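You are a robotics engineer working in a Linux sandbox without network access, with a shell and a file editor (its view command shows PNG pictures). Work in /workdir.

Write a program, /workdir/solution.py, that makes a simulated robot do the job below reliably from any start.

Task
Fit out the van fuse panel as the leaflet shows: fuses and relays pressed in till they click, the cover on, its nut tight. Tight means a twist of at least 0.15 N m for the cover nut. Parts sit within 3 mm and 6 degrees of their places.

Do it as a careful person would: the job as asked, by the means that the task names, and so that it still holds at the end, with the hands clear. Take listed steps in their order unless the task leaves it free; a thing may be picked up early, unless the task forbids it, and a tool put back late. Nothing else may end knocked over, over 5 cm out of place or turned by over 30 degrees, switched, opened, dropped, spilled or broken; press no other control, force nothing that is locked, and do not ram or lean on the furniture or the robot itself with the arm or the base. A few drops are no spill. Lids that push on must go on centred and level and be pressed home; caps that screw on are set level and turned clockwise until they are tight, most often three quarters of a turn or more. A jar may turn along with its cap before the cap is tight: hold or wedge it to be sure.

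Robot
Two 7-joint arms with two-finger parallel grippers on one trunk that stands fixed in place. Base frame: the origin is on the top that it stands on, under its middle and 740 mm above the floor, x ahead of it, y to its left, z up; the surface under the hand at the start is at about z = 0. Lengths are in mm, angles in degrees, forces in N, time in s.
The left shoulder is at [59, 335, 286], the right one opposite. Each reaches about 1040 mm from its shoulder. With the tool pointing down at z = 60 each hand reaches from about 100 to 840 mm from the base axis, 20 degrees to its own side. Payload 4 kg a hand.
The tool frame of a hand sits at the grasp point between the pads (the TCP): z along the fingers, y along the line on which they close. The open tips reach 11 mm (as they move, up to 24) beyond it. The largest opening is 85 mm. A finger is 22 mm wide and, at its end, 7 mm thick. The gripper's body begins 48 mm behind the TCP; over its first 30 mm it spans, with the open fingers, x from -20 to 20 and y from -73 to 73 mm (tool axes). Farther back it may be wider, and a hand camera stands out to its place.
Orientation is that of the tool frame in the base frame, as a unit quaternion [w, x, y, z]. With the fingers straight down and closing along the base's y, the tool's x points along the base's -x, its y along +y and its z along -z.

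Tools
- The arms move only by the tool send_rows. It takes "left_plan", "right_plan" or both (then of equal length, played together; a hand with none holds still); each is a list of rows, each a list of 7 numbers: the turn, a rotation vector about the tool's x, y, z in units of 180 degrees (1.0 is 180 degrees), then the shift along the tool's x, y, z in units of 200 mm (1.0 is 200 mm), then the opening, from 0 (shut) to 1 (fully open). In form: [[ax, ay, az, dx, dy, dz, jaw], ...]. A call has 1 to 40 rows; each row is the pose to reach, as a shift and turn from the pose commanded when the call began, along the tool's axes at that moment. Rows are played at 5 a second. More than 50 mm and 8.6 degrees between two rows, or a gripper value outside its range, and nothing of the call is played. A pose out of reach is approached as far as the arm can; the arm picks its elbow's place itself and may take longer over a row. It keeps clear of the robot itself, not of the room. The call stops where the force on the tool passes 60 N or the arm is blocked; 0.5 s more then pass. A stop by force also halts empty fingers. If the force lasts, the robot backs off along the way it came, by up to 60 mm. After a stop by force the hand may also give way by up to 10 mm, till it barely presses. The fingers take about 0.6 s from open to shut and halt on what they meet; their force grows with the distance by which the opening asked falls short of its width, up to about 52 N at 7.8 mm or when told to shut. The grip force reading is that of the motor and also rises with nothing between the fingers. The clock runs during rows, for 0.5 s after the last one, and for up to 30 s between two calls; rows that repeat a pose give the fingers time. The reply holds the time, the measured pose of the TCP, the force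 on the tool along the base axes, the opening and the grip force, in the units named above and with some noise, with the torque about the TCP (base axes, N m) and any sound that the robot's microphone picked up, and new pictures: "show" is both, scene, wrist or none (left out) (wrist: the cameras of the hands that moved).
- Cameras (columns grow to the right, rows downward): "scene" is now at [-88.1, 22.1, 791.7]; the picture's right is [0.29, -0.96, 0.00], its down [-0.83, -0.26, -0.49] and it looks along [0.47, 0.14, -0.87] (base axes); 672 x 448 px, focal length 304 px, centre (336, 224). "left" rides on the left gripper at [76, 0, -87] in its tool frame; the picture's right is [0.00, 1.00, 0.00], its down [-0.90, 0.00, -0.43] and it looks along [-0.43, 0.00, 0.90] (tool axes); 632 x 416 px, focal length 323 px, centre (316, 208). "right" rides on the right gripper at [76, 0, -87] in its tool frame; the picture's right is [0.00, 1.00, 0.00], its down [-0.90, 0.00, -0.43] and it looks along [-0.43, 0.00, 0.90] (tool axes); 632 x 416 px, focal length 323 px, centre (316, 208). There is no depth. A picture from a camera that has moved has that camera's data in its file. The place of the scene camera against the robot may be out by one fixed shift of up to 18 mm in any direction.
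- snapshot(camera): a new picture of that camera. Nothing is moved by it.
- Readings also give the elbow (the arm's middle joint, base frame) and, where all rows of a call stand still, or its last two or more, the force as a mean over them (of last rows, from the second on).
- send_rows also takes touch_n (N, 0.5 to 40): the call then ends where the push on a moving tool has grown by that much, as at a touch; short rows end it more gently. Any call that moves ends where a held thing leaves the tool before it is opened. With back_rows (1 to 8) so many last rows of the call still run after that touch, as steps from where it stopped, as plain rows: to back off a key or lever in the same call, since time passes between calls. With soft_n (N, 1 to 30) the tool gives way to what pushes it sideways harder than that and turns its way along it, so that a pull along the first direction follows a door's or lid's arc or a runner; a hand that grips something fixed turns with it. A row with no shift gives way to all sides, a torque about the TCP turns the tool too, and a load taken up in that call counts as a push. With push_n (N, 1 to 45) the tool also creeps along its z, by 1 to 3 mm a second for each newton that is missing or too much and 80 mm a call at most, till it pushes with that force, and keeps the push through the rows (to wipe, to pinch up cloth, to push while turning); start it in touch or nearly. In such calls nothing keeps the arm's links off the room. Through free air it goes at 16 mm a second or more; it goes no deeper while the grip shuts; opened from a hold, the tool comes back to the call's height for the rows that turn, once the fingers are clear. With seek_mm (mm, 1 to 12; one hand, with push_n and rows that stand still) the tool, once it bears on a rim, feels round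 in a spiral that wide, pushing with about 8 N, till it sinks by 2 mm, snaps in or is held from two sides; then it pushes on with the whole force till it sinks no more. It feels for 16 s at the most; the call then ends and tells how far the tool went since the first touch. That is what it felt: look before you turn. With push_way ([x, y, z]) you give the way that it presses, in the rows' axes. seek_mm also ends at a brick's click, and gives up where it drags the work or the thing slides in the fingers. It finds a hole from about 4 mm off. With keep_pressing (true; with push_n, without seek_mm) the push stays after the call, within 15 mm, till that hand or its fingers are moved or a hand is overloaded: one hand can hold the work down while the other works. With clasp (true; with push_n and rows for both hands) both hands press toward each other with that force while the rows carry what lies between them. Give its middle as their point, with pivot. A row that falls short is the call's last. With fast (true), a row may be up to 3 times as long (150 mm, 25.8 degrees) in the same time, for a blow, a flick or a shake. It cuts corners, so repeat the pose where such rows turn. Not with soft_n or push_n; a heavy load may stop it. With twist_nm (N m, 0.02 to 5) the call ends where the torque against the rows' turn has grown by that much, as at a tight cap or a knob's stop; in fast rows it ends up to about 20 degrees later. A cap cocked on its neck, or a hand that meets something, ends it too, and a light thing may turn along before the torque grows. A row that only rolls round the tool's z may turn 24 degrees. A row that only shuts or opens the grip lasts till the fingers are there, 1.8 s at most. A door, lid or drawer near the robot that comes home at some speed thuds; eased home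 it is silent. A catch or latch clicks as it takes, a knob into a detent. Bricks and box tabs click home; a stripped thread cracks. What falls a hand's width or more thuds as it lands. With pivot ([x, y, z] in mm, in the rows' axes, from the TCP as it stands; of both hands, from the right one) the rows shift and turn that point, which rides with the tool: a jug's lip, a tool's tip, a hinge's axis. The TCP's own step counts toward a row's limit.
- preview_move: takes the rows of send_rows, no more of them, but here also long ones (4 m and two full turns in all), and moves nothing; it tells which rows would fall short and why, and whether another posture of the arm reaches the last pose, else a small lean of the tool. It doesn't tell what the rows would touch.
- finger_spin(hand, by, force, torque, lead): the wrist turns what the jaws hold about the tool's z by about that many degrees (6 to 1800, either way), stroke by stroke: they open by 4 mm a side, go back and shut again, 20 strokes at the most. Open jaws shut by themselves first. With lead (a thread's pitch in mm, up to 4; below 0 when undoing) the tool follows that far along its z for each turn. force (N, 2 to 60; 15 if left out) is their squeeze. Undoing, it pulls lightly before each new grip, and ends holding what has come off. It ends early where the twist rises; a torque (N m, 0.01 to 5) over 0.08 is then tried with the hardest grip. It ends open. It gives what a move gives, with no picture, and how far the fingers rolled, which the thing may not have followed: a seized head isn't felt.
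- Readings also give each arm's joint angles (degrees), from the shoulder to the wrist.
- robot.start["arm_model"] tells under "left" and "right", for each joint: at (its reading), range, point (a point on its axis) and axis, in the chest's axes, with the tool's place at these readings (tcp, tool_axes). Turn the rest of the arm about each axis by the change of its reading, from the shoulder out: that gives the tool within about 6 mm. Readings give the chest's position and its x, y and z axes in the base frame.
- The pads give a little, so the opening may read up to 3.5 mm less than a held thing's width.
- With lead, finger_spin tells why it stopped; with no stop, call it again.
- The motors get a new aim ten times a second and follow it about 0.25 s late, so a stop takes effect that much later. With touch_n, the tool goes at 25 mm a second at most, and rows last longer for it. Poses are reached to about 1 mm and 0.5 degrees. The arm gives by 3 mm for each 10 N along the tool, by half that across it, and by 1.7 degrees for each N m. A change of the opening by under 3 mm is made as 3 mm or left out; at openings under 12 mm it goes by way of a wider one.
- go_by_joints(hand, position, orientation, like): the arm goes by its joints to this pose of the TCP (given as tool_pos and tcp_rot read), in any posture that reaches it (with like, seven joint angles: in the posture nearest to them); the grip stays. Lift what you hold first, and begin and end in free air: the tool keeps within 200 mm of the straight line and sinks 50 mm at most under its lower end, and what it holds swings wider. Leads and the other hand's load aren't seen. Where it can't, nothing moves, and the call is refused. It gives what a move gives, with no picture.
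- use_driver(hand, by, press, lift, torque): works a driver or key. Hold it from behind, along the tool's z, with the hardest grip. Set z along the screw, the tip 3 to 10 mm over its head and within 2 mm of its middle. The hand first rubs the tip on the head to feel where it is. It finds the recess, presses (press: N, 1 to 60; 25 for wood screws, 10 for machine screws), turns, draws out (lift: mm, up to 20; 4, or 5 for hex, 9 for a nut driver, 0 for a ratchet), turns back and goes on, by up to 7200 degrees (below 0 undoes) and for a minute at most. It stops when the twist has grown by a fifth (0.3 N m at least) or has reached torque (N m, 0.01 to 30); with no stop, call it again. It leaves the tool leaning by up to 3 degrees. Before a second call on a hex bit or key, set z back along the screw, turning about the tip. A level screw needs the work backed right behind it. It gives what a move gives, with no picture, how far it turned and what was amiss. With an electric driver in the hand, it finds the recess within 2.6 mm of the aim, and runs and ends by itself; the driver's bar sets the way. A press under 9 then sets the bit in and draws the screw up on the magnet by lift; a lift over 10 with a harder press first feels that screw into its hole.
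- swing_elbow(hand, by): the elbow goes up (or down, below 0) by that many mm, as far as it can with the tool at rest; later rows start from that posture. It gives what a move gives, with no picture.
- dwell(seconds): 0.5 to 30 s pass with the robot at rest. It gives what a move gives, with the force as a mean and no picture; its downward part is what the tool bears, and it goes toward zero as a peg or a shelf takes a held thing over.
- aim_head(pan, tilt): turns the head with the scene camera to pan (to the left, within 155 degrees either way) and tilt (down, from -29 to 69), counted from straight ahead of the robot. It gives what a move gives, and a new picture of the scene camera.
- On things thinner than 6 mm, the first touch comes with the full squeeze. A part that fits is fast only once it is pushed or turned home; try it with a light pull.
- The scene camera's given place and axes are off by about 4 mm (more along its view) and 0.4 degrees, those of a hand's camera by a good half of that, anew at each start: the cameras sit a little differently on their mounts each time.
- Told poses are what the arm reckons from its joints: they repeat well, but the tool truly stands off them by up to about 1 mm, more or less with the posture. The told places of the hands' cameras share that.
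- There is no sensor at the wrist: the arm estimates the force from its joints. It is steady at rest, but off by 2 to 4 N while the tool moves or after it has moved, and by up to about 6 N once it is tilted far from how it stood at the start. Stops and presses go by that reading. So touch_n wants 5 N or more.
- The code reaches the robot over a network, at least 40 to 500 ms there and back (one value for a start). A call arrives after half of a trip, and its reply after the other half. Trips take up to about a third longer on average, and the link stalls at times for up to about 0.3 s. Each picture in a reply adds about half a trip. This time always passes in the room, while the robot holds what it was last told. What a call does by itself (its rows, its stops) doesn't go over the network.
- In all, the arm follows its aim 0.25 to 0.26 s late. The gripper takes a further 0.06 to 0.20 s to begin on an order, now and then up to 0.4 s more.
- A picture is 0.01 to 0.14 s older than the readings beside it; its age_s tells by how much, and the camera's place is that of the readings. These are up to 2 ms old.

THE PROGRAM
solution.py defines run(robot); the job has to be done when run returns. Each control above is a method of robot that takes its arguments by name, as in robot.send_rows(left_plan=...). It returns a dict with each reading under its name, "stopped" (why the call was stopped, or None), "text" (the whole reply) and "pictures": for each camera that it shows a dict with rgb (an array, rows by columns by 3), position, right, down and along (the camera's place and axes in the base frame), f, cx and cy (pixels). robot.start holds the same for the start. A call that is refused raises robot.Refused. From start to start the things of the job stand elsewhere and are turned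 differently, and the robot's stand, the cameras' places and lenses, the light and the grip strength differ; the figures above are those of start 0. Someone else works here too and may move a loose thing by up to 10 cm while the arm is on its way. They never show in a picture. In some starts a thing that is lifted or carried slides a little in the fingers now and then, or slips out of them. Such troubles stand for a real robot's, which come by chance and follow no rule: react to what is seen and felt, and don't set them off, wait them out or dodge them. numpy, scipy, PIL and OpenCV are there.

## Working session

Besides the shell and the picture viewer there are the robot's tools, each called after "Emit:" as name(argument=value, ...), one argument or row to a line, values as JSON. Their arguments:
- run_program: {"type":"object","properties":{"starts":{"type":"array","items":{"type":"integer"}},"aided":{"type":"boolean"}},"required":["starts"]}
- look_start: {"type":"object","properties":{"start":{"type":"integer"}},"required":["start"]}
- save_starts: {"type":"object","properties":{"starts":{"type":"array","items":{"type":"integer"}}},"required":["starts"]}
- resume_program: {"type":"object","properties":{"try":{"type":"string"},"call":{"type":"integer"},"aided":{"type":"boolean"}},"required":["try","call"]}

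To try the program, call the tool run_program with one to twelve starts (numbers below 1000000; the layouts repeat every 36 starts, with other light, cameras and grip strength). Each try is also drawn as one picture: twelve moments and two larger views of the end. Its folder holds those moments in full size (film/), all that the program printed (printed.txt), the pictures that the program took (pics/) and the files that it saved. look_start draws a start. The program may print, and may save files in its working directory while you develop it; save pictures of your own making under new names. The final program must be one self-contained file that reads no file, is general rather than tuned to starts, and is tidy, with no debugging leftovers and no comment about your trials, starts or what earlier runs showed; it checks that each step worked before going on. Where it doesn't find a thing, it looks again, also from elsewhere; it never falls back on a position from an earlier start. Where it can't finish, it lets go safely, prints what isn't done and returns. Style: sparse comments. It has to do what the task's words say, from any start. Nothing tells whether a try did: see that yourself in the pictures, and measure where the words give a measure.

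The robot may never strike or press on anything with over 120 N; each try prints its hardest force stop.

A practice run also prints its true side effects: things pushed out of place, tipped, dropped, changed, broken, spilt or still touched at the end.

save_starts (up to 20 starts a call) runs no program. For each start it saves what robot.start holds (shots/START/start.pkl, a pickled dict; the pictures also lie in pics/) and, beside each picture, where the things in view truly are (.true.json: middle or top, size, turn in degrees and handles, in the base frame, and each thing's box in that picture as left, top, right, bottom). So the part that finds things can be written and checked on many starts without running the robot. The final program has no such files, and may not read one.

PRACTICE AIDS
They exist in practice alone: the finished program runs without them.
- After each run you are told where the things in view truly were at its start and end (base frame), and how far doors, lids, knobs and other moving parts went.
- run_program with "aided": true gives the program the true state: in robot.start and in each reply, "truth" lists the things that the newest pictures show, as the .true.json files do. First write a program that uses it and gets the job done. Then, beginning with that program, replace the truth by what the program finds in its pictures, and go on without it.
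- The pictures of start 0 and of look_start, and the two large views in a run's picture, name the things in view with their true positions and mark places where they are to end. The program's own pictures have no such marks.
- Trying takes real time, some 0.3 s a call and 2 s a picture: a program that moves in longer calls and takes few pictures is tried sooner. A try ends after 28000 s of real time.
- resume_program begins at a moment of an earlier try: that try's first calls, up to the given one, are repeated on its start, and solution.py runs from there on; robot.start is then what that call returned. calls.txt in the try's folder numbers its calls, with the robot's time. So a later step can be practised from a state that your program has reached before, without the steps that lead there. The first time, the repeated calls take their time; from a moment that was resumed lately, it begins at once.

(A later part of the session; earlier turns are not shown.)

```bash
cd /workdir/dev; cat src/30_models.py src/40_room.py
```

```text
class Model:
    """A kind of thing: the boxes that it fills, its look, and the ways in which it can rest (which axis is up)."""

    def __init__(self, boxes, coat, outline=None, rests=(Z,), turns=range(0, 180, 10)):
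        self.boxes, self.body, self.coat, self.outline = boxes, boxes[0], coat, outline
        self.corners = np.vstack([box.corners() for box in boxes])
        low, high = self.corners.min(0), self.corners.max(0)
        half = (high - low) / 2
        count = int(np.ceil(half[0] / half[1]))
        self.balls = np.array([(*((low + high) / 2 + x * X), norm(half / (count, 1, 1)))
                               for x in half[0] * (np.arange(1, 2 * count) / count - 1)])
        self.rests = [[turn(Z, yaw) @ frame((0, 0, 0), up, np.roll(up, -1)).R.T for yaw in turns] for up in rests]


def plug_model(thick, wide, tall, bevel, pin_rows, pin_span, pin_length, pin_paint, marks=()):
    """A fuse or relay, from its body's middle: z runs from the pins to the head, x across the pins' flat side."""
    half = np.array([thick, wide, tall]) / 2
    body = Box(-half, half)
    pins = [Box((x - 0.4, s * pin_span[0], -half[2] - pin_length), (x + 0.4, s * pin_span[1], -half[2]))
            for x in pin_rows for s in (-1, 1)]
    spots = list(body.spots("own", 5.5)) + [spot for pin in pins for spot in pin.spots(pin_paint, 4, (X, -X))]
    rounded = Box(bevel - half, half - bevel)
    edges = list(rounded.edges()) + [e for pin in pins for e in pin.edges() if norm(e[1] - e[0]) > 2 and e[0][2] < -half[2]]
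    edges += [edge for x in marks for edge in rectangle(x - 0.8, x + 0.8, -10, 10, half[2] + 0.1)]
    reach = pin_rows[-1] + 0.4, pin_span[1], -half[2]
    boxes = [body, Box((-reach[0], -reach[1], reach[2] - pin_length), reach)]
    return Model(boxes, Coat(spots, body, 1.6), Outline(edges, [rounded] + pins, 1.5), (X, Y, -Z, Z), range(0, 360, 15))


# The panel's frame: on the table under the stud, x away from the terminals, y away from the label.
BOARD_TOP, LEDGE, POCKET_FLOOR, BLOCK_TOP, STUD_TOP = 12.0, 26.0, 30.0, 34.0, 78.0
FUSE_SLOTS, RELAY_SLOTS = (-72, -48, -24, 24, 48, 72), (-112, 112)


def panel_model():
    board, skirt = Box((-190, -70, 0), (170, 60, BOARD_TOP)), Box((-141.8, -29.7, BOARD_TOP), (141.8, 29.7, LEDGE))
    block = Box((-136.4, -24.5, LEDGE), (136.4, 24.5, BLOCK_TOP))
    stud, terminals = Box((-3, -3, BLOCK_TOP), (3, 3, STUD_TOP)), Box((-178, -25, BOARD_TOP), (-142, 25, 32))
    edges = rectangle(-136.4, 136.4, -24.5, 24.5, BLOCK_TOP) + list(skirt.edges())
    edges += rectangle(-189.8, 169.8, -69.8, 59.8, BOARD_TOP - 0.6) + rectangle(-135.2, 135.2, -62.2, -33.9, BOARD_TOP)
    for x in FUSE_SLOTS:
        edges += rectangle(x - 5.1, x + 5.1, -15, 15, BLOCK_TOP)
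    for x in RELAY_SLOTS:
        edges += rectangle(x - 14.65, x + 14.65, -14.65, 14.65, BLOCK_TOP)
        for slit in (x - 8, x + 8):
            edges += rectangle(slit - 1.3, slit + 1.3, -11.2, 11.2, POCKET_FLOOR)
    rims = [Box((-136.4, s * 15, LEDGE), (136.4, s * 24.5, BLOCK_TOP)) for s in (-1, 1)]
    solids = [Box((-136.4, -24.5, LEDGE), (136.4, 24.5, POCKET_FLOOR)), skirt, stud, terminals] + rims
    faces = [("dark", -136, 136, -24, 24, BLOCK_TOP), ("light", -135, 135, -62, -34, BOARD_TOP),
             ("tan", -142, 142, 30, 60, BOARD_TOP), ("tan", 142, 170, -70, 60, BOARD_TOP),
             ("tan", -190, -142, -70, -25, BOARD_TOP), ("tan", -190, -142, 25, 60, BOARD_TOP)]
    spots = [spot for paint, x0, x1, y0, y1, z in faces for spot in Box((x0, y0, 0), (x1, y1, z)).spots(paint, 20, (Z,))]
    coat = Coat(spots, Box((-138, -26, 0), (138, 26, BLOCK_TOP)), 5)
    return Model([board, skirt, block, stud, terminals], coat, Outline(edges, solids, 3), turns=range(0, 360, 10))


def slab_model(length, width, height, paint, side_paint, edges=None):
    box = Box((-length / 2, -width / 2, 0), (length / 2, width / 2, height))
    verge = [Box((-length / 2, s * (width / 2 + 3), 0), (length / 2, s * (width / 2 + 18), 0)) for s in (-1, 1)]
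    verge += [Box((s * (length / 2 + 3), -width / 2, 0), (s * (length / 2 + 18), width / 2, 0)) for s in (-1, 1)]
    spots = [*box.spots(paint, 17, (Z,)), *box.spots(side_paint, 17, (X, Y, -X, -Y))]
    spots += [spot for strip in verge for spot in strip.spots("not " + paint, 24, (Z,))]
    return Model([box], Coat(spots, box, 5), Outline(edges or list(box.edges()), [box], 4))


def rolled(degrees):
    """A turn of the cover about its long axis."""
    return Pose(COVER.body.middle, turn(X, degrees)) * Pose(-COVER.body.middle)


def nut_model():
    """A knurled disc with a collar under it."""
    spots, edges = [], []
    for s, face, bore in ((1, 7, 3), (-1, -3, 3.7)):
        edges += [(a, b, s * Z, side) for a, b, _, side in circle(12.15, face - 0.3 * s)]
        edges += [(a, b, s * Z, s * Z) for a, b, _, _ in circle(bore, 7 * s, 10)]
        spots += [(a, s * Z, 25, "own") for a, *_ in circle(10, face, 12) + circle(5.6, 7 * s, 6)]
        spots += [(a, unit(a * (1, 1, 0)), 24, "own") for a, *_ in circle(12.2, 2 + 2.5 * s, 16)]
        spots += [(7 * s * Z, s * Z, 60, "not yellow")]
    edges += [(a, b, -Z, -Z) for a, b, _, _ in circle(7.3, -6.5, 20)]
    slices = [Box((-a, -b, -3), (a, b, 7)) for a, b in ((12.2, 3), (10.6, 7), (7, 10.6), (3, 12.2))]
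    model = Model(slices + [Box((-6, -6, -7), (6, 6, 0))], Coat(spots, None, 1.4), Outline(edges, [], 1.5), (Z, X, -Z),
                  range(0, 360, 30))
    model.body = Box((-12.2, -12.2, -7), (12.2, 12.2, 7))
    return model


def leaflet_model():
    """A sheet that leans back on a prop; x runs along its foot, and it faces -y."""
    half, foot, ridge, top = 210, 96, 38, 265
    up = np.array([0, foot + ridge, top])
    normal = unit(np.cross(X, up))

    def patches(xs, shares, area, paint):
        return [(x * X - foot * Y + share * up, normal, area, paint) for x, share in grid(xs, shares)]

    xs, shares = np.linspace(-190, 190, 10), np.linspace(0.06, 0.94, 7)
    spots = patches(xs, shares, 1800, "paper") + patches((-228, 228), shares, 3000, "not paper")
    spots += patches(xs, [1.06], 3000, "not paper") + [((x, -foot - 16, 0), Z, 3000, "not paper") for x in xs]
    steps = [Box((-half, -foot + (foot + ridge) * h, top * h), (half, foot - (foot - ridge) * h, top * (h + 0.1)))
             for h in np.arange(10) / 10]
    return Model(steps, Coat(spots, None, 10), turns=range(0, 360, 10))


PANEL, NUT, LEAFLET = panel_model(), nut_model(), leaflet_model()
FUSE = plug_model(8.9, 29.1, 21.3, 0.45, (0,), (4.45, 12.5), 12.7, "grey")
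RELAY = plug_model(28, 28, 25, 0.2, (-8, 8), (3.9, 10.3), 11, "yellow", (-8, 8))
COVER = slab_model(280, 56, 36, "clear", "clear",
                   rectangle(-140, 140, -28, 28, 36) + [(a, b, Z, Z) for a, b, _, _ in circle(3.6, 36, 16)] * 3)
FALLEN_COVER = Model(COVER.boxes, Coat(COVER.body.spots("veiled", 11), None, 2.5), Outline(COVER.body.edges(), COVER.boxes, 4), (Z, Y))
COVER_HOLE = Outline([(a, b, Z, -Z) for a, b, _, _ in circle(3.6, 35, 16)], [], 4)
FUSE_HOLDER, RELAY_HOLDER = (slab_model(length, 50, 16, "light", "grey") for length in (250, 110))
SPARE_FUSE, LABEL = Box((-5, -15, 16), (5, 15, 38)), Box((-135, -62, BOARD_TOP - 1), (135, -34, BOARD_TOP))
FUSE_HOLDER.boxes.append(SPARE_FUSE)

# The hand, in its tool frame.
DOWN = np.diag([-1.0, 1, -1])
MOUNT = Pose((75.65, 0, -86.9), np.column_stack([Y, turn(Y, -25.45) @ -X, turn(Y, -25.45) @ Z]))
FULL_OPEN = 85.2
GIVE = 0.3  # mm per N along the tool


def tip_reach(opening):
    return -32.6 + np.sqrt(57.15 ** 2 - (opening / 2 - 5.8) ** 2)


def hand_boxes(opening):
    half, tip = opening / 2, tip_reach(opening)
    boxes = []
    for s in (-1, 1):
        boxes += [Box((-11, s * half, tip - 37.5), (11, s * (half + 7.5), tip)),
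                  Box((-11, s * half, tip - 37.5), (11, s * (half + 13.5), tip - 5.5)),
                  Box((-19.5, s * half, tip - 54), (19.5, s * (half + 19), tip - 37)),
                  Box((-14, s * half, tip - 56), (14, s * (half + 33), tip - 41)),
                  Box((-19.5, s * half / 3, tip - 72), (19.5, s * min(half + 45, 75), tip - 54))]
    return boxes + [Box((-20, -64 - half / 4, -92), (20, 64 + half / 4, -48)), Box((-57, -19, -132), (-30, 19, -80)),
                    Box((-39, -39, -150), (39, 39, -86))]


WRIST_BALLS = np.array([(0, 0, -110, 44), (0, 0, -150, 43), (0, 0, -195, 42), (0, 0, -240, 42), (-42, 0, -105, 33),
                        (80, 0, -97, 23), (52, 0, -113, 14), (52, -30, -157, 22), (52, 0, -157, 22), (52, 30, -157, 22)], float)


def hand_balls(opening):
    half, tip = opening / 2, tip_reach(opening)
    balls = [(0, 0, -72, 38)]
    for s in (-1, 1):
        balls += [(0, s * (half + 5), tip - 8, 13), (0, s * (half + 7), tip - 26, 15), (0, s * (half + 16), tip - 49, 22),
                  (0, s * (44 + half / 4), -68, 26)]
    return np.vstack([WRIST_BALLS, balls])


@functools.cache
def hand_skin(opening):
    return np.vstack([box.skin(5 if box.middle[2] > -20 else 9) for box in hand_boxes(opening)])


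# Joint, share of the way to the next joint, and radius of the balls that fill an arm.
ARM_BALLS = [(0, 0.2, 50), (0, 0.6, 52), (1, 0, 64), (1, 0.3, 54), (1, 0.6, 48), (2, 0, 48), (2, 0.35, 48),
             (2, 0.7, 54), (3, 0, 63), (3, 0.3, 52), (3, 0.55, 44), (3, 0.8, 42), (4, 0, 42), (4, 0.5, 46), (5, 0, 52)]
SHOULDER, ELBOW, WRIST = 2, 8, 14
FIXED_END, ARM_END = SHOULDER + 1, WRIST + 1
WRIST_END = ARM_END + len(WRIST_BALLS)
BUMP = 40  # the radius reckoned for an unseen thing that an arm has met


class Failed(Exception):
    """A step didn't work out; it may be tried again."""


class Stuck(Exception):
    """The job can't go on."""


class Thing:
    """`sharp` is the pixels per mm of the picture that its pose comes from, `fit` how well it matched there.

    It is `sure` if the latest picture showed it well, and `studied` if it was measured from several sides.
    """

    def __init__(self, name, model, pose, sharp=0.0, fit=0.0):
        self.name, self.model, self.pose, self.sharp, self.fit = name, model, pose, sharp, fit
        self.sure = self.studied = self.fitted = False

    def blocks(self):
        return [(self.pose * Pose(box.middle), box.half, 0) for box in self.model.boxes]

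    def screen(self, grow):
        return self.pose, self.model.boxes, grow


def rod(a, b, radius):
    a, b = np.array(a, float), np.array(b, float)
    return frame((a + b) / 2, b - a, Y), np.array([0, 0, norm(b - a) / 2]), radius


TRUNK = [rod((0, 0, 0), (0, 0, 35), 48), rod((-3, 0, 100), (-160, 0, 755), 24), rod((-150, 0, 790), (-105, 0, 795), 70),
         (Pose((-33, 0, 88)), np.array([105, 28, 13]), 1)]


def hand_blocks(pose, opening):
    return [(pose * Pose(box.middle), box.half, 0) for box in hand_boxes(opening)] \
        + [(pose * Pose(ball[:3]), np.zeros(3), ball[3]) for ball in WRIST_BALLS]


class Room:
    """Rounded boxes that the arms must keep off, and the table; `back` is a frame on its back edge, y pointing out."""

    def __init__(self, blocks, back=None, feet=None):
        self.back, self.feet = back, feet
        self.p, self.R = np.array([b[0].p for b in blocks]), np.array([b[0].R for b in blocks])
        self.half, self.round = np.array([b[1] for b in blocks], float), np.array([b[2] for b in blocks], float)
        self.extent = np.einsum("bij,bj->bi", np.abs(self.R), self.half) + self.round[:, None]

    def gap(self, points, horizon=100):
        """Distance from each point to the nearest box, up to the horizon."""
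        spots = points.reshape(-1, 3)
        gap = np.full(len(spots), float(horizon))
        x, y, z = np.ascontiguousarray(spots.T)
        for p, R, half, radius, extent in zip(self.p, self.R, self.half, self.round, self.extent + horizon):
            near = np.flatnonzero((z < p[2] + extent[2]) & (np.abs(x - p[0]) < extent[0]) & (np.abs(y - p[1]) < extent[1]))
            if len(near):
                out = np.abs((spots[near] - p) @ R) - half
                gap[near] = np.minimum(gap[near], norm(np.maximum(out, 0)) + np.minimum(out.max(1), 0) - radius)
        return gap.reshape(points.shape[:-1])

    def clearance(self, balls):
        """For each posture's balls, their distance from the boxes, the table and the arm's own lower links."""
        moving = balls[:, FIXED_END:]
        gap = (np.minimum(self.gap(moving[..., :3]), moving[..., 2]) - moving[..., 3]).min(1)
        return np.minimum(gap, ball_gap(balls[:, WRIST:], balls[:, :6]))

    def leeway(self, balls):
        """How far each ball keeps from the strip along the back edge, into which plants or the like may hang."""
        if self.back is None:
            return np.full(balls.shape[:-1], -1.0)
        reach = norm(balls[..., None, :2] - self.feet).min(-1)
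        strip = np.clip(np.minimum(1.3 * reach - 50, balls[..., 2]), 25, 175)
        return -self.back.inv(balls[..., :3])[..., 1] - balls[..., 3] - strip


def ball_gap(a, b):
    """Least distance between two sets of balls (x, y, z, radius), for each set along the leading axes."""
    square = (a[..., :3] ** 2).sum(-1)[..., None] + (b[..., :3] ** 2).sum(-1)[..., None, :] \
        - 2 * a[..., :3] @ np.swapaxes(b[..., :3], -1, -2)
    return (np.sqrt(np.maximum(square, 0)) - a[..., None, 3] - b[..., None, :, 3]).min((-1, -2))


class Arm:
    """`aim` is the pose commanded, `trail` the waypoints so far; `grip` is the `held` thing's pose in the tool's frame.

    Each of the `bumps` holds, for each ball, a place that it had better keep away from.
    """

    def __init__(self, start, name):
        self.name, self.chain, self.lens = name, Chain(start, name), Lens()
        points = self.chain.points
        self.ball_links = [k for k, _, _ in ARM_BALLS]
        self.ball_homes = np.array([(*(points[k] + s * (points[k + 1] - points[k])), r) for k, s, r in ARM_BALLS])
        self.foot = rod(points[0] * (1, 1, 0), points[0], 53)
        self.held, self.grip, self.trail, self.bumps = None, None, [], np.zeros((0, WRIST_END, 3))
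        self.read(start)
        self.aim, self.jaw = self.pose, min(self.width, FULL_OPEN)

    def read(self, reply):
        w, *v = reply[self.name + "_tcp_rot"]
        self.pose = Pose(reply[self.name + "_tool_pos"], Rotation.from_quat([*v, w]).as_matrix())
        self.q, self.width = np.array(reply[self.name + "_joint angles"], float), reply[self.name + "_width"]
        self.force = np.array(reply[self.name + "_wrist_force"], float)
        if self.held:
            self.held.pose = self.pose * self.grip

    def balls(self, Q, opening=None, load=None):
        """The arm's balls, from the shoulder out, then the hand's and those of what it carries."""
        R, t = self.chain.links(np.atleast_2d(Q))
        hand = hand_balls(self.width if opening is None else opening)
        if load is not None:
            hand = np.vstack([hand, load])
        homes = np.vstack([self.ball_homes[:, :3], self.chain.home(hand[:, :3])])
        links = self.ball_links + [6] * len(hand)
        centres = np.einsum("nkij,kj->nki", R[:, links], homes) + t[:, links]
        radii = np.broadcast_to(np.r_[self.ball_homes[:, 3], hand[:, 3]][:, None], (*centres.shape[:2], 1))
        return np.concatenate([centres, radii], 2)

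    def holds(self):
        width = span(self.held.model, self.grip)
        return max(self.jaw + 1.5, width - 5) < self.width < width + 3

    def load(self):
        return None if self.held is None else placed(self.held.model.balls, self.grip)


def bent(Q):
    """From 0 for a stretched arm, which would hit hard, to 1 for one with a well bent elbow."""
    return np.clip((Q[:, 3] - 25) / 20, 0, 1)


def ease(Q):
    """By how many degrees the upper arm keeps off hanging down or leaning far back; the robot shuns such postures."""
    return np.minimum(86 - Q[:, 1], Q[:, 1] + 25)


def elbow_rise(balls):
    """How far the elbow stands above the line from the shoulder to the wrist."""
    shoulder, elbow, wrist = (balls[:, k, :3] for k in (SHOULDER, ELBOW, WRIST))
    way = unit(wrist - shoulder)
    return ((elbow - shoulder) * unit(Z - way * way[:, 2:])).sum(1)


def span(model, grip):
    return np.ptp(grip(model.corners)[:, 1])


def placed(balls, pose):
    return np.column_stack([pose(balls[:, :3]), balls[:, 3]])


def find_path(arm, goal, gaps, rng, tries=300):
    """Joint waypoints to the goal along which none of the gaps(Q) is below zero, or below what it is at the ends."""
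    chain, start, trail = arm.chain, arm.q, arm.trail[-8:]
    ends = np.array([start, goal])
    end_gaps = gaps(ends)

    def free(a, b):
        Q = np.linspace(a, b, int(np.abs(a - b)[:4].sum() / 2 + np.abs(a - b)[4:].sum() / 6) + 2)
        eased = end_gaps - 1 + 0.5 * np.abs(Q[:, None] - ends).max(2, keepdims=True)
        return Q, (gaps(Q) >= np.minimum(0, eased.min(1))).all(1)

    def grow(tree, parents, target):
        nearest = int(norm((np.array(tree) - target) * (1, 1, 1, 1, 0.5, 0.5, 0.2)).argmin())
        Q, good = free(tree[nearest], target)
        count = len(Q) if good.all() else int(good.argmin()) - 2
        if count < 3 and not good.all():
            return None
        tree.append(Q[count - 1])
        parents.append(nearest)
        return good.all()

    def branch(tree, parents):
        index, nodes = len(tree) - 1, []
        while index is not None:
            nodes.append(tree[index])
            index = parents[index]
        return nodes

    if free(start, goal)[1].all():
        return [start, goal]
    sides, path = [([start], [None]), ([goal], [None])], None
    for k in range(tries):
        one, other = sides[k % 2], sides[1 - k % 2]
        target = start + rng.random() * (goal - start) + rng.normal(size=7) * (12 + 70 * k / tries)
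        target = np.clip(target, chain.limits[:, 0] + 5, chain.limits[:, 1] - 5)
        if trail and k > 20 and one is sides[0]:
            target = trail.pop()
        if grow(*one, target) is not None and grow(*other, one[0][-1]):
            path = branch(*sides[0])[::-1] + branch(*sides[1])[1:]
            break
    for _ in range(40 if path else 0):
        (i, s), (j, t) = [divmod(v, 1) for v in np.sort(rng.random(2)) * (len(path) - 1)]
        i, j = int(i), int(j)
        a, b = path[i] + s * (path[i + 1] - path[i]), path[j] + t * (path[j + 1] - path[j])
        if j > i and free(a, b)[1].all():
            path = path[:i + 1] + [a, b] + path[j + 1:]
    kept = [0]
    while path and kept[-1] < len(path) - 1:
        i = kept[-1]
        kept.append(next((j for j in range(len(path) - 1, i + 1, -1) if free(path[i], path[j])[1].all()), i + 1))
    return path and [path[i] for i in kept]
```

```bash
cd /workdir/dev; cat src/50_drive.py src/70_reach.py
```

```text
class Driver:
    """The robot's calls, with a record of where the arms are, what stands round them and what was heard."""

    def __init__(self, robot):
        self.robot, self.rng = robot, np.random.default_rng(0)
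        self.arms = [Arm(robot.start, name) for name in HANDS]
        self.free, self.head = self.arms, Lens()
        self.things, self.walls, self.back, self.snapped = [], [], None, False
        self.clock, self.deadline = 0.0, np.inf

    def tries(self, most):
        return itertools.takewhile(lambda _: self.clock < self.deadline, range(most))

    def other(self, arm):
        return self.arms[1 - self.arms.index(arm)]

    def room(self, without=None):
        skipped = [without] + [arm.held for arm in self.arms]
        blocks = [block for thing in self.things if thing not in skipped for block in thing.blocks()]
        feet = [arm.foot for arm in self.arms]
        blocks += [(Pose(ball[:3]), np.zeros(3), ball[3]) for arm in self.arms if arm not in self.free for ball in arm.balls(arm.q)[0]]
        return Room(TRUNK + feet + self.walls + blocks, self.back, [foot[0].p[:2] for foot in feet])

    def call(self, control, **arguments):
        try:
            reply = getattr(self.robot, control)(**arguments)
        except self.robot.Refused as refusal:
            raise Failed(f"{control} was refused: {refusal}") from None
        if "left_tool_pos" in reply:
            for arm in self.arms:
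                arm.read(reply)
        self.clock = reply.get("clock", self.clock)
        self.snapped |= bool(re.search("heard:.*(snap|click)", reply["text"]))
        return reply

    def view(self, picture, arm=None):
        view, grow = View(picture, arm.lens if arm else self.head), 2 if arm else 12
        view.arm = arm
        posts = TRUNK[:2] + TRUNK[3:] + [a.foot for a in self.arms]
        view.screens = [(pose, [Box(-half, half)], radius) for pose, half, radius in posts]
        view.screens += [(a.pose, hand_boxes(a.width), grow) for a in self.arms if a is not arm]
        view.balls = np.vstack([a.balls(a.q)[0, :ARM_END if a is arm else WRIST_END] for a in self.arms]) + (0, 0, 0, grow)
        if arm:
            view.tool = Pose(arm.pose.p, view.told.R @ MOUNT.R.T)
            view.told = view.tool * MOUNT
            view.screens.append((view.tool, hand_boxes(arm.width)[:10], 1))
        view.mask()
        return view

    def look(self, arm=None):
        camera = arm.name if arm else "scene"
        return self.view(self.call("snapshot", camera=camera)["pictures"][camera], arm)

    def look_round(self, pan):
        return self.view(self.call("aim_head", pan=pan, tilt=60)["pictures"]["scene"])

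    def move(self, arm, *poses, jaw=None, step=25, hold=1, **options):
        """Go straight through the poses; the jaw takes its new opening from the first row on."""
        if jaw is not None:
            arm.jaw = float(np.clip(jaw, 0, FULL_OPEN))
        origin, way = arm.aim, []
        poses = [origin, *(poses or [origin])]
        step = max(step, sum(a.apart(b)[0] for a, b in itertools.pairwise(poses)) / 25)
        for a, b in itertools.pairwise(poses):
            far, angle = a.apart(b)
            change = np.r_[b.p - a.p, Pose(R=b.R @ a.R.T).rotvec]
            count = int(max(1, np.ceil(far / step), np.ceil(angle / 6)))
            way += [a.nudged(change * k / count) for k in range(1, count + 1)]
        local = [origin.inv * pose for pose in way + way[-1:] * hold]
        rows = [[*(pose.rotvec / np.pi).tolist(), *(pose.p / 200).tolist(), arm.jaw / FULL_OPEN] for pose in local]
        reply = self.call("send_rows", **{arm.name + "_plan": rows}, **options)
        far, angle = arm.pose.apart(way[-1])
        if reply["stopped"]:
            arm.aim = arm.pose
        elif "push_n" in options:
            arm.aim = arm.pose.back(GIVE * arm.force @ arm.pose.R[:, 2])
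        else:
            arm.aim = arm.pose if (far > 1.8 or angle > 2) and norm(arm.force) < 6 else way[-1]
        return reply

    def push(self, arm, newtons, *poses, **options):
        """Press straight down."""
        self.move(arm, *poses, push_n=newtons, push_way=(-Z @ arm.aim.R).tolist(), **options)

    def swing(self, arm, q, target=None):
        """Go by the joints to a posture, in legs that keep near the straight line; tells whether nothing was in the way."""
        legs = [q]
        while legs:
            leg = legs[-1]
            p = arm.chain.tools(np.linspace(arm.q, leg, 15))[0]
            line = p[-1] - p[0]
            stray = norm(p - p[0] - np.clip((p - p[0]) @ line / max(line @ line, 1), 0, 1)[:, None] * line).max()
            pose = target if target is not None and len(legs) == 1 else arm.chain.tool(leg)
            x, y, z, w = Rotation.from_matrix(pose.R).as_quat().tolist()
            try:
                if stray > 120 or p[:, 2].min() < min(p[0, 2], p[-1, 2]) - 25:
                    raise Failed("the way is crooked")
                reply = self.call("go_by_joints", hand=arm.name, position=pose.p.tolist(), orientation=[w, x, y, z],
                                  like=leg.tolist())
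            except Failed:
                if np.abs(leg - arm.q).max() < 10:
                    raise
                legs.append((arm.q + leg) / 2)
                continue
            arm.aim = arm.pose if reply["stopped"] or arm.pose.apart(pose)[0] > 5 else pose
            if "left the tool" in (reply["stopped"] or ""):
                raise Failed(f"something fell from the {arm.name} hand")
            if arm.aim is not pose or "leant" in reply["text"]:
                return False
            if norm(np.diff(arm.balls([arm.q, legs.pop()]), axis=0)).max() > 50:
                raise Failed(f"the {arm.name} arm took another posture")
        return True

    def route(self, arm, q, margin=20, dip=None):
        """Waypoints to a posture; with `dip` they may go that much deeper than their ends into the strip at the back."""
        room, load, other = self.room(), arm.load(), self.other(arm)
        other = other.balls(other.q, load=other.load())[0]
        depth = 0 if dip is None else dip - room.leeway(arm.balls([arm.q, q], load=load)).min(initial=0)

        def gaps(Q):
            balls = arm.balls(Q, load=load)
            gap = np.minimum(room.clearance(balls), ball_gap(balls[:, FIXED_END:], other)) - margin
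            bump = norm(balls[:, None, :WRIST_END, :3] - arm.bumps).min((1, 2), initial=1e3) - BUMP
            upright = norm(balls[:, WRIST, :2] - arm.foot[0].p[:2]) - 100  # a wrist over the shoulder is singular
            manner = np.column_stack([upright, ease(Q), elbow_rise(balls) + 20]) + 3 * (dip or 0)
            return np.column_stack([gap, bump, manner, room.leeway(balls).min(1) + depth * bent(Q)])

        return find_path(arm, q, gaps, self.rng)

    def follow(self, arm, path, target=None):
        """Go along the waypoints, step by step where something may hang in the way; after a bump, back off and note it."""
        room, stops = self.room(), [arm.q]
        for a, b in itertools.pairwise(path):
            Q = np.linspace(a, b, int(3 * np.abs(a - b).sum()) + 2)
            balls = arm.balls(Q)
            steps = np.cumsum((norm(np.diff(balls, axis=0)) * (room.leeway(balls[1:]) < 0)).max(1)) // 9
            stops += [*Q[1:-1][np.diff(steps) > 0], b]
        arm.trail += path[:-1]
        for k in range(1, len(stops)):
            if not self.swing(arm, stops[k], target if k == len(stops) - 1 else None):
                before, aimed, touching = arm.balls([stops[k - 1], stops[k], arm.q])[:, :WRIST_END]
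                ahead = unit(-arm.force if norm(arm.force) > 6 else (aimed - before)[:, :3])
                suspect = (room.leeway(touching) < 0) & (norm(aimed - before) > 2)
                arm.bumps = np.r_[arm.bumps, [np.where(suspect[:, None], touching[:, :3] + BUMP * ahead, np.inf)]]
                for q in stops[:k][:-5:-1]:
                    self.swing(arm, q)
                raise Failed(f"something is in the {arm.name} arm's way")


Stroke = collections.namedtuple("Stroke", "cost arm start end q_start q_end index")


def cheapest(strokes):
    """Of strokes in the order of their costs, the first for each index."""
    return sorted({stroke.index: stroke for stroke in reversed(strokes)}.values(), key=lambda stroke: stroke.cost)


def hand_gap(room, pose, opening, back):
    """Clearance of the fingers and the palm while they go from the pose by the vector `back`."""
    points = pose(hand_skin(round(opening)))
    return min(room.gap(points + np.linspace(0, 1, 5)[:, None, None] * back, 10).min(), points[:, 2].min() + 1.5)


class Mover(Scene):
    """Chooses postures, keeps the arms out of each other's way and takes the cameras where they are needed."""

    def __init__(self, robot):
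        super().__init__(robot)
        self.attempt, self.misses = (None, np.zeros(7)), []

    def strokes(self, arm, pairs, opening, load=None, without=None, dip=80):
        """The ways to make these straight moves, the cheapest first; `dip` is the depth allowed into the strip at the back."""
        Q, index = arm.chain.postures([start for start, _ in pairs]) if pairs and arm in self.free else ((), ())
        if not len(Q):
            return []
        room, shoulder = self.room(without), self.other(arm).ball_homes[:FIXED_END]
        balls = arm.balls(Q, opening, load)
        gap, leeway = np.minimum(room.clearance(balls), ball_gap(balls, shoulder)), room.leeway(balls).min(1)
        Q, index, gap, leeway = (a[gap > 4] for a in (Q, index, gap, leeway))
        if not len(Q):
            return []
        p, R = np.array([end.p for _, end in pairs])[index], np.array([end.R for _, end in pairs])[index]
        ends, good = arm.chain.settle(Q, p, R, 4)
        balls = arm.balls(ends)[:, :WRIST_END]
        gap = np.minimum.reduce([gap + 10, room.clearance(balls), ball_gap(balls, shoulder)])
        leeway = np.minimum(leeway, room.leeway(balls).min(1))
        slack = np.minimum(arm.chain.slack(Q), arm.chain.slack(ends))
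        good &= (gap > 5) & (np.abs(ends - Q).max(1) < 40) & (leeway + dip * bent(ends) >= 0)
        swing = np.abs(Q - arm.q) * (1, 1, 1, 1, 0.7, 0.7, 0.5)
        cost = 0.15 * swing.max(1) + 0.05 * swing.sum(1) + 3 * np.maximum(0, 15 - slack) + 1.5 * np.maximum(0, 30 - gap)
        cost += 30 * (Q[:, 1] < 0)  # with the shoulder turned over, the way to other postures is long
        cost += 120 * (np.minimum(ease(Q), ease(ends)) < 0)
        cost += 3 * np.maximum(0, 14 - np.minimum(np.abs(Q[:, 5]), np.abs(ends[:, 5])))  # a straight wrist is singular
        cost += (leeway < 0) * (30 - leeway)
        for missed, q in self.misses:
            cost += 50 * (missed is arm) * np.exp(-(norm(Q - q) / 40) ** 2)
        return [Stroke(cost[k], arm, *pairs[index[k]], Q[k], ends[k], index[k]) for k in np.argsort(cost) if good[k]]

    def goto(self, stroke, sight=()):
        """Take the arm to the stroke's start, the other arm first out of the way if need be."""
        arm, other = stroke.arm, self.other(stroke.arm)
        needed = np.vstack([*arm.balls([stroke.q_start, stroke.q_end], load=arm.load()), *sight])
        crowded = ball_gap(needed, other.balls(other.q, load=other.load())[0, FIXED_END:]) < 25
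        self.attempt = arm, stroke.q_start
        path = not crowded and self.route(arm, stroke.q_start)
        if not path:
            self.park(other, np.vstack([needed, *arm.balls(np.linspace(arm.q, stroke.q_start, 6))]))
        self.travel(stroke, path)

    def travel(self, stroke, path=None):
        self.attempt = stroke.arm, stroke.q_start
        for margin, dip in ((20, None), (9, None), (9, 15), (9, 50)):
            path = path or self.route(stroke.arm, stroke.q_start, margin, dip)
        if not path:
            raise Failed(f"no way for the {stroke.arm.name} arm")
        self.follow(stroke.arm, path, stroke.start)

    def park(self, arm, avoid):
        """Take an arm to a high place, if possible on its own side, well away from these balls."""
        if arm not in self.free:
            return
        places = grid((-150, 100, 300, 450, 600), (0, 150, 300, 450, 650), (260, 400), range(0, 360, 90))
        side = np.sign(arm.chain.points[0, 1])
        Q, index = arm.chain.postures([Pose((x, side * y, z), turn(Z, yaw) @ DOWN) for x, y, z, yaw in places], (-40, 0, 40))
        room, balls = self.room(), arm.balls(Q, load=arm.load())
        gap, leeway, apart = room.clearance(balls), room.leeway(balls).min(1), ball_gap(balls[:, FIXED_END:], avoid)
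        cost = 0.1 * np.abs(Q - arm.q).sum(1) + 30 * (Q[:, 1] < 0) + 120 * (ease(Q) < 0) + 3 * np.maximum(0, 14 - np.abs(Q[:, 5]))
        cost += np.maximum(0, (50, 10, 90, 300) - np.c_[gap, leeway, apart, places[index, 1]]) @ (5, 3, 3, 0.15)
        for dip, k in itertools.product((None, 15, 50), np.argsort(cost)[:12:3]):
            path = gap[k] > 20 and leeway[k] > -30 and self.route(arm, Q[k], dip=dip)
            if path:
                return self.follow(arm, path)
        raise Failed(f"the {arm.name} arm can't get out of the way")

    def look_at(self, point, distance, wanted, unlike=(), arms=None):
        """A hand's picture of the point, with as many as may be of the wanted points in it, unlike some earlier ones."""
        room, poses, costs, sights = self.room(), [], [], []
        leans = [np.eye(3)] + [turn(Y, a) for a in (-40, -18, 18, 36)] + [turn(X, a) for a in (-30, 30)]
        for yaw, lean in itertools.product(range(0, 360, 30), leans):
            R = turn(Z, yaw) @ DOWN @ lean @ MOUNT.R
            way = R @ unit((0, -0.18, 1))
            camera = Pose(point - distance * way, R)
            sight = point - np.arange(40, distance - 30, 15)[:, None] * way
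            alike = max([way @ unit(point - view.pose.p) for view in unlike], default=0)
            if alike < 0.92 and all(R[:, 0] @ view.pose.R[:, 0] < 0.3 for view in unlike) and room.gap(sight).min() > 8:
                local = camera.inv(wanted)
                slopes = local[:, :2] / np.maximum(local[:, 2:], 1)
                shown = (np.abs(slopes[:, 0]) < 0.9) & (np.abs(slopes[:, 1] + 0.2) < 0.4) & (norm(local) < 1.5 * distance)
                poses.append(camera * MOUNT.inv)
                costs.append(60 * (1 + way[2]) - 60 * shown.mean())
                sights.append(np.column_stack([sight, np.full(len(sight), 10)]))
        options = [stroke for arm in arms or self.arms for stroke in self.strokes(arm, list(zip(poses, poses)), arm.width, dip=0)]
        for stroke in sorted(options, key=lambda s: s.cost + costs[s.index]):
            if ball_gap(stroke.arm.balls(stroke.q_start)[0, :ARM_END], sights[stroke.index]) > 0:
                self.goto(stroke, [sights[stroke.index]])
                return self.look(stroke.arm)
        raise Failed("no hand can look there")

    def look_over(self, point, distances, wanted, earlier=(), arms=None):
        """Pictures of the point from several sides, as far as they can be had."""
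        views = list(earlier)
        for distance in distances:
            try:
                views.append(self.look_at(point, distance, wanted, views, arms))
            except Failed:
                self.misses.append(self.attempt)
        return views

    def survey(self):
        """Find the table and the large things, calibrate the cameras on the panel, and note the parts in view."""
        pictures = self.robot.start["pictures"]
        views = [self.view(pictures["scene"])] + [self.view(pictures[arm.name], arm) for arm in self.arms]
        for attempt in range(4):
            if attempt > 1:
                self.stand_aside()
            views += [self.look_round(pan) for pan in (-50, 50, 0) if attempt]
            self.lay_out(views)
            self.chart(views, LARGE)
            if not self.named("panel") or not (self.named("leaflet") or attempt):
                continue
            self.fence()
            for arm in self.free:
                views += self.look_over(self.panel.pose(BLOCK_TOP * Z), (270, 220, 220), self.panel.pose(PANEL.corners), (), [arm])
            views.append(self.look())
            if self.calibrate(views):
                self.lay_out(views)
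                self.fence()
                self.chart(views, list(LARGE)[1:])
                for view in views:
                    self.notice(view)
                for cover in self.named("cover"):
                    self.study("cover", cover.pose.p)
                return
        raise Stuck("the panel isn't found")

    def stand_aside(self):
        for arm in self.arms:
            with contextlib.suppress(Failed):
                self.park(arm, np.array([(250, 0, 200, 250)]))

    def scan(self):
        """Take the arms aside and look over the whole table with the head."""
        self.stand_aside()
        views = [self.look_round(pan) for pan in (-60, 60, 0)]
        self.lay_out(views, [self.table])
        for view in views:
            self.notice(view)

    def study(self, name, point):
        """Measure what lies at the point, from several sides if need be, or learn that it isn't a thing of that name."""
        def here(other, place):
            return other == name and norm((place - point)[:2]) < 35

        self.things = [thing for thing in self.things if thing.fitted or not here(thing.name, thing.pose.p)]
        self.guesses = [guess for guess in self.guesses if not here(*guess)]
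        column = point * (1, 1, 0) + np.arange(6, 71, 2)[:, None] * Z
        gaps, distance = self.room().gap(column), 300 if name == "cover" else 190
        top = column[np.flatnonzero(np.r_[True, gaps[:-1] < 0])[-1]]
        views = self.look_over(top, [distance], [top])
        for view in views:
            self.notice(view)
        found = [thing for thing in self.named(name) if here(name, thing.pose.p)]
        doubtful = found or gaps[0] < 15 or any(here(*guess) for guess in self.guesses)
        if views and (doubtful and not any(thing.sure for thing in found) or name == "cover" and self.tumbled):
            views = self.look_over(top, [distance] * 2, [top], views)
            self.things = [thing for thing in self.things if thing not in found]
            found = self.measure(views, name, top)
        for thing in found:
            thing.studied = True
        self.refuted.append((name, point))

    def find(self, name, near, number=1):
        """Make sure that a thing of that name is known, or better that number of them; the search begins near the point."""
        scans = []
        for count in self.tries(120):
            guesses = [point for guessed, point in self.guesses if guessed == name and self.plausible(name, point)]
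            if len(self.named(name)) >= number:
                return
            if guesses and (count % 2 if scans else count < 3):
                self.study(name, min(guesses, key=lambda point: norm(point - near)))
                continue
            if not scans or count > scans[-1] + 40:
                self.refuted = [] if scans else self.refuted
                scans.append(count)
                self.scan()
                continue
            want = np.maximum(0.65 - self.seen, 0) + 6 * np.maximum(0.25 - self.seen, 0)
            want *= (self.room().gap(self.cells + 70 * Z) > 0) / (1 + (norm(self.cells - near) / 350) ** 2)
            best = (want ** 0.5 * (np.exp(-(cdist(self.cells, self.cells) / 90) ** 2) @ want)).argmax()
            around = norm(self.cells - self.cells[best])
            for view in self.look_over(self.cells[best], [320], self.cells[(around < 300) & (want >= 0.2 * want[best])]):
                self.notice(view)
            self.seen[around < 45] = 1
        if not self.named(name):
            raise Stuck(f"the {name} isn't found")

    def gauge(self, arm):
        """Check that the hand still holds its thing, and how; gives the picture."""
        view = self.look(arm)
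        self.keep(arm)
        if arm.held.model is not COVER:
            arm.grip = find_held(view, arm.held.model, arm.grip)
            arm.held.pose = arm.pose * arm.grip
        return view

    @staticmethod
    def keep(arm):
        if not arm.holds():
            raise Failed(f"the {arm.held.name} has slipped")
```

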